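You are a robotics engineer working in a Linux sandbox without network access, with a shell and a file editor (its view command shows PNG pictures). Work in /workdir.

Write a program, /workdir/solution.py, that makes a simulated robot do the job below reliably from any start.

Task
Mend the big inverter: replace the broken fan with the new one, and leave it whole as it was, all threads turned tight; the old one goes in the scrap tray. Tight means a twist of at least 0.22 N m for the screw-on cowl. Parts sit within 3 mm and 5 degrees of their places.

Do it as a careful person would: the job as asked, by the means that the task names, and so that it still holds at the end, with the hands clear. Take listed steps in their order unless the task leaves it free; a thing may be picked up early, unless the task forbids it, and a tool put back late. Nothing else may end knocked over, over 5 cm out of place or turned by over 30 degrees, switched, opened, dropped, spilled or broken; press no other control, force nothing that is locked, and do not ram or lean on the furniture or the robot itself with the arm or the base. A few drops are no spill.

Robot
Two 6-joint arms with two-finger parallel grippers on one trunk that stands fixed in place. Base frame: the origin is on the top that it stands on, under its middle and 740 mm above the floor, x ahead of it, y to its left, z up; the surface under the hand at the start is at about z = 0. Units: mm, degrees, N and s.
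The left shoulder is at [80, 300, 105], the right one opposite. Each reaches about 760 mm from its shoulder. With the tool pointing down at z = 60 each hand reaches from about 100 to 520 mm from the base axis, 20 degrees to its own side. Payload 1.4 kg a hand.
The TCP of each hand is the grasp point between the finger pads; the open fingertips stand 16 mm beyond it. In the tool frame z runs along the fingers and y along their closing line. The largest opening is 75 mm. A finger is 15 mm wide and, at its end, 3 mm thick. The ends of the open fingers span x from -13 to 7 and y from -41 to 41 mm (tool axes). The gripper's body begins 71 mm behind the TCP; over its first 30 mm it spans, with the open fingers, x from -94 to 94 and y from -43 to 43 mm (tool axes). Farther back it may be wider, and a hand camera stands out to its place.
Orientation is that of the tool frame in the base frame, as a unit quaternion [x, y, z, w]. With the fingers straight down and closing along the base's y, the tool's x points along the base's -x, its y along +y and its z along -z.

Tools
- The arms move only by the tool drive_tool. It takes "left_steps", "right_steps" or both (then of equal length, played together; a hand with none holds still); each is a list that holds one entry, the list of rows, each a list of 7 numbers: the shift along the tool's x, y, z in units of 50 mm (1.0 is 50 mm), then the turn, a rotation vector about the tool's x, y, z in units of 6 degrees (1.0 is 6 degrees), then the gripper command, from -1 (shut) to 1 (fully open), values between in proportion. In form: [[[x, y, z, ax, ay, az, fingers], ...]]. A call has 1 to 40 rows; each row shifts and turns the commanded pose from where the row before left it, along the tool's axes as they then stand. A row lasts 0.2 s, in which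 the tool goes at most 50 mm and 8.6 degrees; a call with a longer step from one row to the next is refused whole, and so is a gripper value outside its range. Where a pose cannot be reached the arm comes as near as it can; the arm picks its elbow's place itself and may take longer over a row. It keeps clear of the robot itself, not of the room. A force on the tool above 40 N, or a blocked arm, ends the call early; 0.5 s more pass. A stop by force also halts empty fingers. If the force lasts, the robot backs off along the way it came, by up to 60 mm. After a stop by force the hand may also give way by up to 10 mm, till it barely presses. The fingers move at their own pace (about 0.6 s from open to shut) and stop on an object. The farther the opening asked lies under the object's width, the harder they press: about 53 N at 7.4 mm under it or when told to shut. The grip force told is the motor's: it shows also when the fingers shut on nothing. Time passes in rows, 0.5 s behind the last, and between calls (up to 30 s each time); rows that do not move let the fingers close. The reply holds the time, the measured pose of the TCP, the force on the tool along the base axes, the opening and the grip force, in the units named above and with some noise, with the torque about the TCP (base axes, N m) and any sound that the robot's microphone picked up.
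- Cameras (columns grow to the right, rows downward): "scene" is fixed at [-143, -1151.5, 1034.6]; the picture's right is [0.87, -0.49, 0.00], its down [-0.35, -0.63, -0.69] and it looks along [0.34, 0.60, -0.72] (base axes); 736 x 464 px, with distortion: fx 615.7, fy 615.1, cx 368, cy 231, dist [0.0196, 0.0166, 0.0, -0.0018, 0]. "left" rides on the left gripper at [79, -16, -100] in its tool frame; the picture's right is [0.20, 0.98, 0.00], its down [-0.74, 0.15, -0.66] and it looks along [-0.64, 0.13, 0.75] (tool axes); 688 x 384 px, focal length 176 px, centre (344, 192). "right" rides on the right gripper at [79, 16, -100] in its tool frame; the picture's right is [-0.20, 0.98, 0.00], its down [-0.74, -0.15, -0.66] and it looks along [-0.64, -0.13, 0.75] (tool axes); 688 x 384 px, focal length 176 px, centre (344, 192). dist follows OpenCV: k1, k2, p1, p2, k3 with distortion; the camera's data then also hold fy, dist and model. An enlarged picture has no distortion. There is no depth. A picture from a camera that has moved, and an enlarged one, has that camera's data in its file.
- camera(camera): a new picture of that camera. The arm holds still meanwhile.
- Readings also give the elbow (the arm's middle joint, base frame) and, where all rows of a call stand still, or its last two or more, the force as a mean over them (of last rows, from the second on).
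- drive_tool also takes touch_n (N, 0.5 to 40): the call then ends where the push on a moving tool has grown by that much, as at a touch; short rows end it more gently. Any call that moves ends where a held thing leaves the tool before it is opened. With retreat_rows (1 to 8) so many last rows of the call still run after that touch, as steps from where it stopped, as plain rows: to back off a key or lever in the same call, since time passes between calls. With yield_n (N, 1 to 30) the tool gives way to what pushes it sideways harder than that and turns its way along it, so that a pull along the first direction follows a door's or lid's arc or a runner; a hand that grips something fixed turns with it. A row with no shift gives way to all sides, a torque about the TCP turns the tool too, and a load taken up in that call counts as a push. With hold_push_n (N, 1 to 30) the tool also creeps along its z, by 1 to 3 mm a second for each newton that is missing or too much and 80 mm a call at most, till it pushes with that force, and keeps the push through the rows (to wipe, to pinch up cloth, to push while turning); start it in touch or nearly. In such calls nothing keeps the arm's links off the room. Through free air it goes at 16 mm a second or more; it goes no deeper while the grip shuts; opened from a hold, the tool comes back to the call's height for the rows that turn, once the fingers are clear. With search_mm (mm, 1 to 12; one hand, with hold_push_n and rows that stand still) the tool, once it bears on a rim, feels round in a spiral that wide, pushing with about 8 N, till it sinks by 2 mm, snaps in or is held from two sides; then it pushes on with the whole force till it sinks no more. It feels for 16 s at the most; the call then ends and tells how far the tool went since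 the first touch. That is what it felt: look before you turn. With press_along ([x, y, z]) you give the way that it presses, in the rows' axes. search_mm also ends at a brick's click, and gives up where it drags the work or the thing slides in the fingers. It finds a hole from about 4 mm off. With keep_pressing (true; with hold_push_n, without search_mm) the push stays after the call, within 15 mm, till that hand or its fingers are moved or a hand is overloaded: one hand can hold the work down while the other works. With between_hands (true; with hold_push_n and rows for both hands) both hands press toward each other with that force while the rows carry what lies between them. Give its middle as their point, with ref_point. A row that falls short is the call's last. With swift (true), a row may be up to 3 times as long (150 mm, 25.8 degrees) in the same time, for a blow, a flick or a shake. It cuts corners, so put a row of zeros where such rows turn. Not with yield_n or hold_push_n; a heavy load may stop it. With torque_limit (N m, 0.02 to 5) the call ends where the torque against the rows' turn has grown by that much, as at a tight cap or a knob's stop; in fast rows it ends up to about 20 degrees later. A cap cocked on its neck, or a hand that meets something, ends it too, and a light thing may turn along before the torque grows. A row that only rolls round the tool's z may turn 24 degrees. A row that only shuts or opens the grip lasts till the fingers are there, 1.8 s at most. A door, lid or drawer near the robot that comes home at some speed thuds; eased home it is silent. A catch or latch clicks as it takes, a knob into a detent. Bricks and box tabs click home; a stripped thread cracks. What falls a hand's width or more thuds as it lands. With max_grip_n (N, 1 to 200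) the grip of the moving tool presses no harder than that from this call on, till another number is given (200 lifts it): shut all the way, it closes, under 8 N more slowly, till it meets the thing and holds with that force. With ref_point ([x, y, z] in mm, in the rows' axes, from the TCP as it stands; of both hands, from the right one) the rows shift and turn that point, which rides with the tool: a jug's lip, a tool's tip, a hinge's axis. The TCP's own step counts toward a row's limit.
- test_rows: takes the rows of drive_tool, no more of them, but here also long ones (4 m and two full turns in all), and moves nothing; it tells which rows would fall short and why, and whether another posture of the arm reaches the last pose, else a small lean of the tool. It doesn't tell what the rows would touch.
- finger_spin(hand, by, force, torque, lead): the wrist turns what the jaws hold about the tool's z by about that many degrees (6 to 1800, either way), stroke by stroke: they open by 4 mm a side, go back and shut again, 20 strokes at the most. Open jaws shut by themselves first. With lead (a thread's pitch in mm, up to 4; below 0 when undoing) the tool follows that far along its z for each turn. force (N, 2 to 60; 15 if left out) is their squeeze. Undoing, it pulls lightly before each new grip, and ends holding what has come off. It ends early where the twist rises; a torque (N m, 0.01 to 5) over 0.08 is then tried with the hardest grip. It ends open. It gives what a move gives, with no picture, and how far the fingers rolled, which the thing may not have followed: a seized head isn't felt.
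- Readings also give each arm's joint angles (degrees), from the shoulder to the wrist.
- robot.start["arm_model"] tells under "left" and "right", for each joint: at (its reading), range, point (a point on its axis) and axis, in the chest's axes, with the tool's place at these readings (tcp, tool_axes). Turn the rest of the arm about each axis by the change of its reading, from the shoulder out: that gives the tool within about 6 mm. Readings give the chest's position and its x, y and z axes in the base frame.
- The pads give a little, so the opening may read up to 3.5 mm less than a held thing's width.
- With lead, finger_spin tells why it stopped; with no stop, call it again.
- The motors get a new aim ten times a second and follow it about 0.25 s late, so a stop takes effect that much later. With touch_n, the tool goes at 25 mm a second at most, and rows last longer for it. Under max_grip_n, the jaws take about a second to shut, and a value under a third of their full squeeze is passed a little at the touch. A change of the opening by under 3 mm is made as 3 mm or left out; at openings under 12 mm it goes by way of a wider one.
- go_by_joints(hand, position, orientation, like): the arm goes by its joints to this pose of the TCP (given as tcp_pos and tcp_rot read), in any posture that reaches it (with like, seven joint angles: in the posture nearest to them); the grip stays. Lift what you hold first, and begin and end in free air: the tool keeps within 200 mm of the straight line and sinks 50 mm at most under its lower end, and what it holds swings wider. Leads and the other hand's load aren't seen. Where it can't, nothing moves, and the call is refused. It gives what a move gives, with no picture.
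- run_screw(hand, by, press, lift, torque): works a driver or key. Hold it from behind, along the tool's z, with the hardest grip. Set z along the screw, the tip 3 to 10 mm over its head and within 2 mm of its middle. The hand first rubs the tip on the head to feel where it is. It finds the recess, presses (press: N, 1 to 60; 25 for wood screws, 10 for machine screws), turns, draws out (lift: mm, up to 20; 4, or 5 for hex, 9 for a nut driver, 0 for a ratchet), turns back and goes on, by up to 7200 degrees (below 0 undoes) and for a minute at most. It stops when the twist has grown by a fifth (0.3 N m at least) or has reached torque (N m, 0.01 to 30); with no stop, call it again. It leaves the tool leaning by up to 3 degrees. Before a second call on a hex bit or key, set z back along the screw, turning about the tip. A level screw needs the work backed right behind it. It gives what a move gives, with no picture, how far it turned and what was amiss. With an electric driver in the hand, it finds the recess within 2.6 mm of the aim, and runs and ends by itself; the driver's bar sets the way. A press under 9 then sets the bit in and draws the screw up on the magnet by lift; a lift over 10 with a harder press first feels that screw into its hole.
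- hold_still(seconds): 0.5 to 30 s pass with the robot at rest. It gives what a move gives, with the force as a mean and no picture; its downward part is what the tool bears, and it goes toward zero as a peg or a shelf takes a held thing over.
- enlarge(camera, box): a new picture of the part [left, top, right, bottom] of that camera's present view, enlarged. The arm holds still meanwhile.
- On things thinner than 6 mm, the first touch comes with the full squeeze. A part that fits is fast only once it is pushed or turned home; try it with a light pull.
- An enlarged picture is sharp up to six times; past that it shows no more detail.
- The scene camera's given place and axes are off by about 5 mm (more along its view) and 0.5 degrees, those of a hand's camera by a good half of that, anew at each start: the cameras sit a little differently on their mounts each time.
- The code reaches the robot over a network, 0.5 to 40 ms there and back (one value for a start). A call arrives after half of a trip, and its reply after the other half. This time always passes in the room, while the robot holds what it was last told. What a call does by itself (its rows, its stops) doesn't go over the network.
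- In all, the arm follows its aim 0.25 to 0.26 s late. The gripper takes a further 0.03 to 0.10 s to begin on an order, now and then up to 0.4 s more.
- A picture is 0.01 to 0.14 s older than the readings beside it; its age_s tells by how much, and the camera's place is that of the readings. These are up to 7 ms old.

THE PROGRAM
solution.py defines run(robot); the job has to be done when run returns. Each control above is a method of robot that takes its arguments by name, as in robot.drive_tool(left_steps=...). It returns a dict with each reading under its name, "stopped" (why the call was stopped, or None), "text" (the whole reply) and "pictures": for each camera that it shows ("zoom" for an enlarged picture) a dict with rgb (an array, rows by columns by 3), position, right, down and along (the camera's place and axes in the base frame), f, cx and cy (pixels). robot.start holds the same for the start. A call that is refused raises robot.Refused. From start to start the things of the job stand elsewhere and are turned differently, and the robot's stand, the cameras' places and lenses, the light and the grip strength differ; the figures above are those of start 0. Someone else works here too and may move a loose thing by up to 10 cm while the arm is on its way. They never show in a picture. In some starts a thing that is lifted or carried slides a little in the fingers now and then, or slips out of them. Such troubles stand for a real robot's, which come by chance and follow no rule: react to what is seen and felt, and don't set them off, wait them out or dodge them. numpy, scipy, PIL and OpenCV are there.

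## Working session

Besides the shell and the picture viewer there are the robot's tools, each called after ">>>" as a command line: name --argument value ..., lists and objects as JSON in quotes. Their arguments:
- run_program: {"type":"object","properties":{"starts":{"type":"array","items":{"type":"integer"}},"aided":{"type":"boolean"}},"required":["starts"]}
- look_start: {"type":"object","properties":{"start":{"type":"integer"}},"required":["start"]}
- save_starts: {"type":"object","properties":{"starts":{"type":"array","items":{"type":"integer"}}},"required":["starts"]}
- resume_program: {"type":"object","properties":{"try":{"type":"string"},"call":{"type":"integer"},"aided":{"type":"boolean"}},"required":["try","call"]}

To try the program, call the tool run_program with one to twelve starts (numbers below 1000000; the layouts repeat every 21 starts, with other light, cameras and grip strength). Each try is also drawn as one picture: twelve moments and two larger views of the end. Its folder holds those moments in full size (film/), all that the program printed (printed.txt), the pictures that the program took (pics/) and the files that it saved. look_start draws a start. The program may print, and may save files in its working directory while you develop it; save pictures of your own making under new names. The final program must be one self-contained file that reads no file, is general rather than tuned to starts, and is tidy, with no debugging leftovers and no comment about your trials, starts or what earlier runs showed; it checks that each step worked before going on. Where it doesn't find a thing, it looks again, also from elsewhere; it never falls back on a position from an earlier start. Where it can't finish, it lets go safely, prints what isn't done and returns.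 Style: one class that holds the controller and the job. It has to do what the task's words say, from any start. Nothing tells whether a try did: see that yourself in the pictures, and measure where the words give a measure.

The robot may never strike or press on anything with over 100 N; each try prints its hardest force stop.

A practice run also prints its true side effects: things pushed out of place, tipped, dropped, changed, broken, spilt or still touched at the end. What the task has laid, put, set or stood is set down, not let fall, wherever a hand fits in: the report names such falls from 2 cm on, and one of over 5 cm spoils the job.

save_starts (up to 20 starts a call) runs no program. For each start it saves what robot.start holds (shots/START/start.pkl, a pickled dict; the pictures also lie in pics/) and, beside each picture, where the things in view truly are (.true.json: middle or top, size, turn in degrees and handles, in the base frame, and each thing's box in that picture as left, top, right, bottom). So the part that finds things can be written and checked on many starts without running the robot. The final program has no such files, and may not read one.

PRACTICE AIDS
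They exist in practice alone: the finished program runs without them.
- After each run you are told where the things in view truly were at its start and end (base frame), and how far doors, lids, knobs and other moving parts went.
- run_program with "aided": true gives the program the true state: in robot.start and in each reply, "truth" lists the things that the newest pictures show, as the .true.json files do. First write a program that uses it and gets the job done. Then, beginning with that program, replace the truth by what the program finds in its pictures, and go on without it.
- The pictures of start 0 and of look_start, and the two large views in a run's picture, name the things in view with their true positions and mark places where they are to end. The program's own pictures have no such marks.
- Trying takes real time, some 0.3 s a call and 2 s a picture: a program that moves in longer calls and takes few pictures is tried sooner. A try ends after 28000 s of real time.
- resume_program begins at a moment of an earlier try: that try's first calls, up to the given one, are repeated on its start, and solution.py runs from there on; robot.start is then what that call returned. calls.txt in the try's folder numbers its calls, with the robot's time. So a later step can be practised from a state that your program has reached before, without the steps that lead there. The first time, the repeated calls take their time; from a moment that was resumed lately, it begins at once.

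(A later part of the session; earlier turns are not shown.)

```bash
cd /workdir; ls; wc -l src/*.py
```

```text
dev
pics
runs
shots
solution.py
src
src_v1
src_v2
src_v3
src_v4
src_v5
src_v6
start0
    48 src/drops.py
    27 src/inject.py
    22 src/inject2.py
    28 src/inject3.py
   506 src/part1.py
    55 src/part2.py
  1193 src/part3.py
    14 src/resume.py
    74 src/tail.py
  1967 total
```

```bash
cd /workdir; cat src/part3.py | sed -n 1,520p
```

```text
def surroundings(model, pose, margin):
    """Points round the part of a thing that is measured."""
    return placed(pose, drum([model.span + margin], (max(model.top - 30, 0), model.top + 5)).corners)


def stacked(goals):
    """The poses of a list of (pose, cost), shaped to be combined with each of some grips."""
    return np.array([pose for pose, _ in goals]).reshape(-1, 1, 4, 4)


def pinch(pads, tilt, width, cost):
    """A grip, in a thing's frame. The pads close along the y of their frame, tilted about it, and leave along its z."""
    return Record(pose=pads @ turn(-tilt * Y) @ FLIP @ shift(0, 0, -10), away=pads[:3, 2], width=width, cost=cost)


def handle_grip(model, yaw, tilt):
    width = model.widths[int(yaw % 180 == 90)]
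    return pinch(upright(0, 0, model.hold, yaw), tilt, width, 0.4 * abs(tilt - 12) + 6 * (width > model.widths[0]))


def usual_grips(model):
    return [handle_grip(model, yaw, tilt) for yaw, tilt in grid(model.grips, (-15, 0, 10, 20, 30))]


def all_grips(model):
    """Also those for a thing that has tumbled: aslant, by its two faces, by a cup's wall and across a fan's frame.

    A flat cup that stands on its handle is scooped up by its faces, with one finger pitched in under its edge.
    """
    form, grips = model.form, usual_grips(model)
    grips += [handle_grip(model, yaw, tilt) for yaw, tilt in grid(model.grips, (-45, -30, 45))]
    slant = 0.88 * model.top
    scoop = shift(-3, 0, model.height - 9) @ turn(25 * Y) @ shift(0, 0, -slant / 2 - 8.5)
    for side, yaw, tilt in grid(form.sides, (90, 270), (-25, 0, 25)):
        rim, across = turn(side * Z) @ shift(form.half - 2, 0, 0), turn(90 * Y) @ turn(yaw * Z)
        grips.append(pinch(rim @ shift(-2, 0, model.top / 2) @ across, tilt, model.top, 25))
        if form.flat:
            grips.append(pinch(rim @ scoop @ across, tilt, slant, 35))
        if form.hollow:
            grips.append(pinch(rim @ shift(0, 0, 4) @ FLIP @ turn(yaw * Z), tilt, 4, 25 + 0.4 * abs(tilt)))
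    if not form.hollow:
        grips += [pinch(upright(0, 0, model.top / 2, side) @ turn(tilt * Y) @ shift(0, 0, 5), 0, 2 * form.half, 20)
                  for side, tilt in grid(form.sides, range(0, 360, 15))]
    return grips


def tipped(model, angle, side):
    """The pose of a thing that touches the bench, tipped by an angle toward one of its sides."""
    pose = turn(angle * Y) @ turn(side * Z) @ shift(0, 0, -model.top / 2)
    return shift(0, 0, -min(placed(pose, part.corners)[:, 2].min() for part in model.solids)) @ pose


def hand_height(tools):
    return (tools[..., 2, :3] @ HAND.T).min(-1) + tools[..., 2, 3]


def righting_grips(model):
    """The grips with which a thing can be set on an edge, from where it sinks upright."""
    poses = np.array([tipped(model, angle, side) for angle, side in grid(TIPS, model.form.sides)])
    return [grip for grip in all_grips(model)
            if ((hand_height(poses @ grip.pose) > 16) & ((poses @ grip.pose)[:, 2, 2] < -0.25)).any()]


TIPS = (22, 35, 46)
PLAY = np.array([0.16, 0, 0, 0, 0.12, 0.1])
PITCH = 3.0
FREE_TURN = 620
STROKE_TILT = 20
TWIST = 0.7
HAND = np.vstack([grid((-94, -60, -30, 0, 30, 60, 94), (-43, 0, 43), (-71,)), grid((-94, 104), (-43, 0, 43), (-105,)),
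                  grid((-100, 10), (-50, 50), (-170, -230))])
LID = grid(range(-165, 80, 10), range(-70, 71, 10), [85])
LOOSE_HEIGHT = 64
WALL = 420
ZONE = ((60, 530), (-800, 800))
ON_BENCH, AT_NECK, IN_HAND = (5, 5, 5, 0.7, 0.7, 5), (4, 4, 0.7, 0.25, 0.25, 3), (3, 0.6, 3, 0.5, 3, 1)
LOOSE, ASLANT = (20, 20, 20, 6, 6, 10), (5, 5, 5, 3, 3, 5)
HOVER = 32


class Mender:
    """Finds the parts, moves the arms and does the job. A step that goes wrong raises RuntimeError and is tried again."""

    def __init__(self, robot):
        self.robot = robot
        self.poses = {}
        self.fallen = set()
        self.studied = None
        self.avoided = []
        self.main = None
        self.turned = 0.0
        self.filter_yaw = None
        self.snapped = False
        self.arms = [self.new_arm(name, side) for name, side in (("left", 1), ("right", -1))]
        self.take_readings(robot.start)

    # Readings and the arms' own errors

    def new_arm(self, name, side):
        start = self.robot.start
        build = arm_lengths(start["arm_model"][name], np.array(start["chest position"]))
        reading = frame(start[f"{name}_tcp_pos"], Rotation.from_quat(start[f"{name}_tcp_rot"]).as_matrix())
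        arm = Record(name=name, side=side, build=build, first=reading, command=reading, fingers=1.0,
                     joints=backward(build, reading)[0], lag=np.zeros(6), errors=np.zeros(15), calibrated=False,
                     mount=np.linalg.inv(reading) @ camera_pose(start["pictures"][name]), load=None, held=None,
                     grip=None, measured=False, barred=[])
        arm.home = self.post(arm, 12 * side)
        arm.room = solid(np.vstack([placed(arm.home, np.vstack([HAND, grid([0], (-45, 45), [17])])),
                                    drum([45], (0, 380), middle=build.base).corners]))
        arm.room.planes[:, 3] -= 20
        return arm

    def take_readings(self, reply):
        for arm in self.arms:
            if f"{arm.name}_tcp_pos" in reply:
                axes = Rotation.from_quat(reply[f"{arm.name}_tcp_rot"]).as_matrix()
                arm.reading = frame(reply[f"{arm.name}_tcp_pos"], axes)
                joints = backward(arm.build, arm.reading)[0]
                arm.lag, arm.joints = np.clip(arm.lag + joints - arm.joints, -PLAY, PLAY), joints
                arm.opening, arm.torque = reply[f"{arm.name}_opening"], reply[f"{arm.name}_ft_torque"][2]

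    def call(self, control, **arguments):
        try:
            reply = getattr(self.robot, control)(**arguments)
        except self.robot.Refused as refusal:
            raise RuntimeError(f"{control} was refused: {refusal}") from refusal
        self.take_readings(reply)
        self.snapped |= "snap" in reply.get("text", "")
        return reply

    @staticmethod
    def true_tool(arm, joints, errors):
        """Errors are six joint offsets, a shift of the base, and a shift and a turn of the camera."""
        return shift(*errors[6:9]) @ forward(arm.build, joints + errors[:6])

    def tool(self, arm):
        return self.true_tool(arm, arm.joints - arm.lag, arm.errors)[0]

    @staticmethod
    def joints_for(arm, tools):
        return backward(arm.build, shift(*-arm.errors[6:9]) @ tools) - arm.errors[:6] + arm.lag

    def leeway(self, arm, joints):
        """How far the joints are from their ends, and the idle arm's elbow from the wall that may be beside it."""
        least = np.minimum(joints - arm.build.limits[:, 0], arm.build.limits[:, 1] - joints).min(-1)
        if arm is self.main:
            return least
        swing = np.radians(arm.side * joints[:, 0])
        elbow = arm.side * skeleton(arm.build, joints)[2, :, 1] + 55 * abs(np.sin(swing)) + 45 * abs(np.cos(swing))
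        return np.minimum(least, (WALL + 8 - elbow) / 2)

    @staticmethod
    def bearing(arm, pose):
        x, y, _ = pose[:3, 3] - arm.build.base
        return np.degrees(np.arctan2(y, x))

    @staticmethod
    def distance(arm, pose):
        return length((pose[:3, 3] - arm.build.base)[:2])

    # Room to move

    def furniture(self, arm):
        """What is in a hand's way: the shelf, the mast, both arms, a wall beyond the idle arm, the tray."""
        fixed = [solid([(x, y, z) for y in (-1000, 1000) for x, z in ((535, 0), (535, 75), (700, 380), (700, 0))]),
                 drum([50], (0, 90)), drum([32], (0, 700)), drum([52], (0, 150), middle=arm.build.base)]
        fixed += [other.room for other in self.arms if other is not arm]
        if self.main is not None:
            fixed.append(block((-200, 700), -self.main.side * np.array([WALL, 600]), (0, 700)))
        if "tray" in self.poses:
            fixed.append(solid(placed(self.poses["tray"], grid((-68, 68), (-58, 58), (0, 24)))))
        return [(np.eye(4), body) for body in fixed]

    def things(self, *but):
        return [(pose, part) for name, pose in self.poses.items() if name not in but for part in MODELS[name].solids]

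    @staticmethod
    def clearance(points, obstacles):
        """The least distance from the obstacles of each set of points."""
        least = np.full(points.shape[:-2], np.inf)
        for pose, body in obstacles:
            heights = (points - pose[:3, 3]) @ (pose[:3, :3] @ body.planes[:, :3].T) + body.planes[:, 3]
            least = np.minimum(least, heights.max(-1).min(-1))
        return least

    def post(self, arm, bearing, distance=0):
        """A high pose near the arm's base, from which its camera overlooks the bench."""
        return upright(*arm.build.base[:2], 0, bearing) @ shift(max(distance, 170), 0, 205) @ turn(-12 * Y) @ FLIP

    def within_reach(self, arm, tool, margin=2.5):
        """The joints for a pose in free air, with the fingers tilted out or in as far as the wrist needs."""
        axis = turn(self.joints_for(arm, tool)[0, 0] * Z)[:3, 1]
        tools = [nudged(tool, np.r_[ZERO, -tilt * axis]) for tilt in sorted(range(-15, 60), key=abs)]
        joints = self.joints_for(arm, np.array(tools))
        for least in (margin, 0.3):
            fits = self.leeway(arm, joints) > least
            if fits.any():
                return joints[fits.argmax()]
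        raise RuntimeError(f"a pose is beyond the {arm.name} arm")

    def line(self, arm, tool, step):
        """The joints on a straight way from a pose, as far as the arm can follow it."""
        way = [self.within_reach(arm, tool)]
        for part in np.linspace(ZERO, step, int(length(step) / 15) + 2)[1:]:
            try:
                way.append(self.within_reach(arm, shift(*part) @ tool))
            except RuntimeError:
                return np.array(way + way[-1:])
        return np.array(way)

    # Moving

    @staticmethod
    def rows_for(arm, joints, pace, turn_pace):
        """The robot's rows from the commanded pose through rows of joint angles, and the pose where they end."""
        rows, pose = [], arm.command
        for goal in forward(arm.build, joints):
            step = gap(pose, goal)
            count = int(max(length(step[:3]) / pace, length(step[3:]) / turn_pace)) + 1
            for _ in range(count):
                axes = pose[:3, :3].T
                rows.append([*(axes @ step[:3] / count / 50).tolist(), *(axes @ step[3:] / count / 6).tolist(), arm.fingers])
                pose = nudged(pose, step / count)
        return rows, pose

    def play(self, arm, joints, pace, rests=0, **options):
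        rows, arm.command = self.rows_for(arm, joints, pace, 7)
        rows += [[0.0] * 6 + [arm.fingers]] * rests
        for first in range(0, len(rows), 40):
            reply = self.call("drive_tool", **{f"{arm.name}_steps": [rows[first:first + 40]]}, **options)
            if reply["stopped"]:
                break
        miss = gap(arm.reading, arm.command)
        if reply["stopped"] or "hold_push_n" in options or length(miss[:3]) > 20 or length(miss[3:]) > 8:
            arm.command = arm.reading
        return reply

    def drive(self, arm, joints, pace=25.0, rests=0, **options):
        """Go through rows of joint angles, at most pace mm in a row of the robot's; back off from what stops the arm."""
        way = np.vstack([arm.joints, joints])
        reply = self.play(arm, joints, pace, rests, **options)
        if arm.load and arm.opening < arm.grip.width / 5:
            self.find_fallen(arm)
        if reply["stopped"] and not {"touch_n", "torque_limit"} & set(options):
            self.avoided.append(self.tool(arm)[:3, 3])
            self.play(arm, way[:max(length(way - arm.joints).argmin(), 1)][::-1][:3], 8)
            raise RuntimeError(f"the {arm.name} arm met something")
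        return reply

    def stay(self, arm, rests=0, **options):
        return self.drive(arm, backward(arm.build, arm.command), rests=rests, **options)

    def glide(self, arm, tool, pace=25.0, **options):
        return self.drive(arm, self.within_reach(arm, tool, 0.8)[None], pace, **options)

    def settle(self, arm, tool, tolerance=0.6, tries=5):
        """Work off what the soft joints leave between the tool and a pose in free air."""
        for _ in range(tries):
            miss = gap(self.tool(arm), tool)
            if length(miss[:3] * (1, 1, 0.6)) < tolerance and length(miss[3:]) < 1.2 * tolerance:
                return
            arm.command = arm.reading
            self.glide(arm, tool, 8)

    @staticmethod
    def bulk(arm):
        """Points round a hand and its load, in the tool frame."""
        load = [placed(arm.held, part.corners) for part in MODELS[arm.load].solids] if arm.load else []
        return np.vstack([HAND, finger_points(arm.opening), *load])

    def route(self, arm, goal):
        """The joints for going up, across at the lowest height that is clear, and down to the goal."""
        start, points, fixed, things = self.tool(arm), self.bulk(arm), self.furniture(arm), self.things(arm.load)
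        margin = 8 if arm.calibrated else 22
        fixed_margin = min(4, self.clearance(placed(start, points), fixed) - 4)
        floor = LOOSE_HEIGHT + margin if length(gap(start, goal)[:2]) > 60 else margin
        for height in np.arange(max(start[2, 3], goal[2, 3]), 290, 8):
            up, down = (self.line(arm, pose, (height - pose[2, 3]) * Z) for pose in (start, goal))
            across = np.linspace(up[-1], down[-1], int(abs(down[-1] - up[-1]).max() / 3) + 2)
            swept = placed(self.true_tool(arm, across, arm.errors), points)
            sinking = placed(self.true_tool(arm, down, arm.errors), HAND)
            if (min(self.clearance(part, fixed).min() for part in (swept, sinking)) > fixed_margin
                    and self.clearance(swept, things).min() > margin and swept[..., 2].min() > floor):
                return up, across[::-2][::-1], down[::-1]
        raise RuntimeError(f"no clear way for the {arm.name} hand")

    def follow(self, arm, up, across, down):
        descent = self.true_tool(arm, down, arm.errors)
        top, end = descent[[0, -1]]
        if abs(up[-1] - up[0]).max() > 0.4:
            self.drive(arm, up[1:])
        self.drive(arm, across, 30)
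        if top[2, 3] > end[2, 3] + 2:
            self.settle(arm, top, 5, 2)
            if self.clearance(placed(descent, self.bulk(arm)), self.things(arm.load)).min() > 7:
                self.drive(arm, down[1:], 15)
            elif self.lower(arm, end, touch=9, step=6) > 6:
                self.rise(arm, 20)
                raise RuntimeError(f"something is in the way of the {arm.name} hand")
        self.settle(arm, end, 2.5, 3)
        if length(gap(self.tool(arm), end)[:3]) > 12:
            raise RuntimeError(f"the {arm.name} hand fell short")

    def travel(self, arm, goal):
        self.follow(arm, *self.route(arm, goal))

    def approach(self, arm, tool, offset=ZERO):
        """Travel to an offset from a pose, or bar that pose from later plans if the arm can't get on to it."""
        arm.barred.append(tool)
        try:
            legs = self.route(arm, shift(*offset) @ tool)
            joints = np.vstack([*legs, self.line(arm, tool, offset)[::-1]])
            beside = [self.within_reach(arm, shift(*step) @ tool, 0.8) for step in grid((-9, 9), (-9, 9), [0])]
            rows = self.rows_for(arm, np.vstack([joints[::-(len(joints) // 30 + 1)][::-1], beside]), np.inf, np.inf)[0]
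            if "fall short" in self.call("test_rows", **{f"{arm.name}_steps": [rows]})["text"]:
                return False
        except RuntimeError:
            return False
        self.follow(arm, *legs)
        arm.barred.pop()
        return True

    def lower(self, arm, tool, beyond=0.0, touch=6, step=3.0, up=Z):
        """Go down to a pose, or so far beyond it, in short steps that keep to the line.

        It ends where something is in the way, and gives the height that is left.
        """
        left, halts = gap(tool, self.tool(arm))[:3] @ up, 0
        heights = np.linspace(left, -beyond, int(abs(left + beyond) / step) + 2)[1:]
        for count, height in enumerate([*heights, -beyond]):
            arm.command = nudged(arm.command, 0.7 * gap(arm.command, arm.reading))
            reply = self.glide(arm, shift(*height * up) @ tool, step * 0.7, touch_n=touch + 4 * halts if count else 18)
            before, left = left, gap(tool, self.tool(arm))[:3] @ up
            halts = halts + 1 if (reply["stopped"] or left - height > 13) and before - left < 1.2 else 0
            if halts == 2 or height == -beyond and not reply["stopped"]:
                break
        return left

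    def rise(self, arm, height, pace=10.0, up=Z):
        self.drive(arm, self.line(arm, self.tool(arm), height * up)[1:], pace)

    def press(self, arm, force, rests=5):
        down = self.tool(arm)[:3, :3].T @ -Z
        return self.stay(arm, rests, hold_push_n=force, press_along=down.tolist())

    def set_fingers(self, arm, opening):
        arm.fingers = float(np.clip(opening / 37.5 - 1, -1, 1))
        self.stay(arm)

    def park(self, arm):
        if length(gap(self.tool(arm), arm.home)[:3]) > 20:
            self.travel(arm, arm.home)

    def use(self, arm):
        for other in self.arms:
            if other is not arm:
                self.park(other)

    # Seeing

    def snapshot(self, arm, points=None):
        """A picture of a hand's camera (the scene's for no arm), enlarged about the points if some are given."""
        name = arm.name if arm else "scene"
        if points is None:
            picture = self.call("camera", camera=name)["pictures"][name]
        else:
            whole = self.robot.start["pictures"][name]
            eye = self.tool(arm) @ nudged(arm.mount, arm.errors[9:]) if arm else camera_pose(whole)
            size = np.array(whole["rgb"].shape[1::-1])
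            pixels = np.clip(project(view_of(whole, eye), points), 0, size)
            half = size / 2 * np.clip((np.ptp(pixels, axis=0) / size).max(), 1 / 6, 0.99)
            centre = np.clip((pixels.min(0) + pixels.max(0)) / 2, half, size - half)
            box = np.r_[centre - half, centre + half].astype(int).tolist()
            picture = self.call("enlarge", camera=name, box=box)["pictures"]["zoom"]
        if arm is None:
            return view_of(picture, camera_pose(picture))
        reading = frame(arm.reading[:3, 3], camera_pose(picture)[:3, :3] @ arm.mount[:3, :3].T)
        joints = backward(arm.build, reading)[0] - arm.lag
        view = view_of(picture, self.true_tool(arm, joints, arm.errors)[0] @ nudged(arm.mount, arm.errors[9:]))
        view.joints = joints
        return view

    def limbs(self, arm):
        """An arm and its hand as rough bodies."""
        joints = skeleton(arm.build, arm.joints)[:, 0]
        joints[0, 2], ball = 0, np.vstack([48 * np.eye(3), -48 * np.eye(3), grid(*[(-28, 28)] * 3)])
        links = [solid(np.vstack([start + ball, end + ball])) for start, end in zip(joints, joints[1:])]
        plate = (frame(joints[0]), block((-40, 40), (-105, 105), (0, 12)), 0)
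        return [(np.eye(4), link, 0) for link in links] + [(self.tool(arm), solid(HAND), 0), plate]

    def covers(self, arm, name):
        """The bodies that may hide a thing from a camera."""
        poses = {other: pose for other, pose in self.poses.items() if other != name}
        bodies = [limb for other in self.arms if other is not arm for limb in self.limbs(other)]
        bodies += [(self.tool(other), finger, 1.5) for other in self.arms for finger in finger_solids(other.opening)]
        if arm and arm.load not in (None, name):
            poses[arm.load] = self.tool(arm) @ arm.held
        return bodies + [(pose, part, 1.0 if arm and other == arm.load else -0.5)
                         for other, pose in poses.items() for part in MODELS[other].solids]

    def examine(self, arm, view, name, guess, spread, half=12, heights=(0,), swing=None, enough=0.6):
        """Recognise a thing that stands about as guessed; of its like turns, give that nearest to the guess."""
        model, covers = MODELS[name], self.covers(arm, name)
        step = 190 / model.radius
        turns = np.arange(0, model.likeness, step) if swing is None else around(swing, step)
        offsets = grid(around(half, 2), around(half, 2), heights)
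        pose = recognise(view, model, [guess @ turn(angle * Z) for angle in turns], offsets, spread, covers, enough)
        if pose is None:
            return None
        pose = along_bar(view, pose, model, covers)
        return pose @ turn(model.period * round(wrapped(heading(guess) - heading(pose)) / model.period) * Z)

    def look(self, arm, name, half=12):
        """Measure a thing where it is thought to be; tells whether it is there."""
        model, known = MODELS[name], self.poses[name]
        guess = upright(*known[:3, 3], heading(known))
        if name in self.fallen:
            view = self.snapshot(arm, middle_of(model, known) + grid(*[(-1, 1)] * 3) * (model.span + half))
            pose = recognise_tumbled(view, model, known, self.covers(arm, name))
            if pose is not None and lean(pose) < 35:
                pose = self.examine(arm, view, name, pose, ASLANT, 16, (-10, 0, 10), enough=0.66)
            elif pose is not None and lean(pose) > 120 and model.form.hollow:
                pose = pose @ turn(gap(pose, known)[3:] @ pose[:3, 2] * Z)
            pose = pose if pose is not None and self.plausible(view, name, pose) else None
        elif name == "inverter":
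            view = self.snapshot(arm, surroundings(model, guess, half))
            pose = self.examine(arm, view, name, shift(0, 0, -guess[2, 3]) @ guess, AT_NECK, 8, swing=6)
        else:
            view = self.snapshot(arm, surroundings(model, guess, half))
            pose = self.examine(arm, view, name, guess, ON_BENCH, half + 2, (-5, 0, 5))
        if pose is not None:
            self.poses[name] = pose
        return pose is not None

    def plausible(self, view, name, pose):
        """Whether a pose can be a thing's: not sunk in the bench or in another thing, and of the thing's colour."""
        model, others = MODELS[name], self.things(name, "tray")
        corners, middle = placed(pose, model.solids[0].corners), middle_of(model, pose)
        inside = middle + (np.linspace(0.2, 0.9, 8)[:, None, None] * (corners - middle)).reshape(-1, 3)
        return (min(corners[:, 2].min(), self.clearance(corners, others)) > -12
                and self.clearance(middle[None], others) > 3
                and redness(view, inside) < 0.4 and model.tones[0] < tone(view, inside) < model.tones[1])

    def likely_places(self, arm, name, heights, last):
        """Where a camera's whole view shows something like a thing, the likeliest places first."""
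        model, view, covers, places = MODELS[name], self.snapshot(arm), self.covers(arm, name), []
        eye = view.pose[:3, 3]
        for height in heights:
            for place, contrast in zip(*blobs(view, model, height, *ZONE)):
                middle = (place + model.top * Z)[None]
                if name in self.fallen:
                    patch = middle + grid(around(20, 5), around(20, 5), [0])
                    possible = (height == 0 or self.on_inverter(place, 10)) and redness(view, patch) < 0.45
                    middle = eye + (middle - eye) * (eye[2] - height - 5) / (eye[2] - middle[0, 2])
                else:
                    possible = name in ("cowl", "old fan") or self.clearance(middle, self.things(name)) > 15
                if possible and not hidden(eye, middle, covers)[0]:
                    nearness = 0 if last is None else np.exp(-length(place[:2] - last[:2, 3]) / 150)
                    places.append((contrast * (1 + 2 * nearness), place))
        return [place for _, place in sorted(places, key=lambda entry: -entry[0])]

    def on_inverter(self, point, margin):
        lid = (self.poses["inverter"], block((-178, 88), (-78, 78), (-999, 999)))
        return self.clearance(point[None], [lid]) < margin

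    def check_place(self, arm, name, place, last):
        """Tell from an enlarged picture whether a thing stands upright at a place."""
        model = MODELS[name]
        view = self.snapshot(arm, surroundings(model, frame(place), 30))
        guess = upright(*place, 0 if last is None else heading(last))
        spread = ON_BENCH if arm is None or arm.calibrated else LOOSE
        pose = self.examine(arm, view, name, guess, spread, 26, (0,) if spread is ON_BENCH else (-14, 0, 14), enough=0.66)
        if pose is not None:
            eye, middle = view.pose[:3, 3], pose[:3, 3] + model.top * Z
            if spread is ON_BENCH:
                middle = eye + (middle - eye) * (place[2] + model.top - eye[2]) / (middle[2] - eye[2])
            self.poses[name] = upright(*middle[:2], place[2], heading(pose))
        return pose is not None

    def viewpoints(self, name):
        """Take a hand's camera to one place after another above a thing; the other arm's, where the first can't go."""
        model, height, reached = MODELS[name], self.poses[name][2, 3], 0
        for arm in sorted(self.arms, key=lambda arm: (not arm.calibrated, self.distance(arm, self.poses[name]))):
            for swing, back in ((0, 0), (50, 0), (-50, 0), (25, 20), (-25, 20), (0, 55), (-30, 55), (30, 55)):
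                spot = upright(*middle_of(model, self.poses[name])[:2], height + 2 * model.radius + 45,
                               self.bearing(arm, self.poses[name]) + swing)
                self.use(arm)
                if self.approach(arm, spot @ shift(-back, 0, 0) @ turn(-12 * Y) @ FLIP):
                    reached += 1
                    yield arm
            if reached > 1:
                return

    def study(self, name, place):
        """Tell whether a fallen thing lies at a place, and how. Unless it stands upright, two views have to agree."""
        self.poses[name], sights = frame(place), []
        for count, arm in enumerate(self.viewpoints(name), 1):
            if self.look(arm, name, 25):
                pose = self.poses[name]
                agreed = any(length(pose[:3, 3] - other[:3, 3]) < 9 and pose[:3, 2] @ other[:3, 2] > 0.99 for other in sights)
                if agreed or lean(pose) < 4 and abs(pose[2, 3]) < 10:
                    self.studied = name
                    return True
                sights.append(pose)
            if count > 2 * len(sights) + 1 or count == 5:
                break
        return False

    def lookouts(self, last):
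        """The cameras to search with, one after the other; the arms are taken to new places in between."""
        arms = sorted(self.arms, key=lambda arm: (arm is not self.main, arm.side))
        if last is not None:
            yield min(arms, key=lambda arm: length(gap(self.tool(arm), last)[:3]))
        yield None
        for arm in arms:
            bearings = -arm.side * np.array((0, 40, 75, -40, -75) if arm is self.main else (0, 40, 75))
            aim = -arm.side * 30 if last is None else self.bearing(arm, last)
            for bearing in sorted(bearings, key=lambda bearing: abs(bearing - aim)):
```

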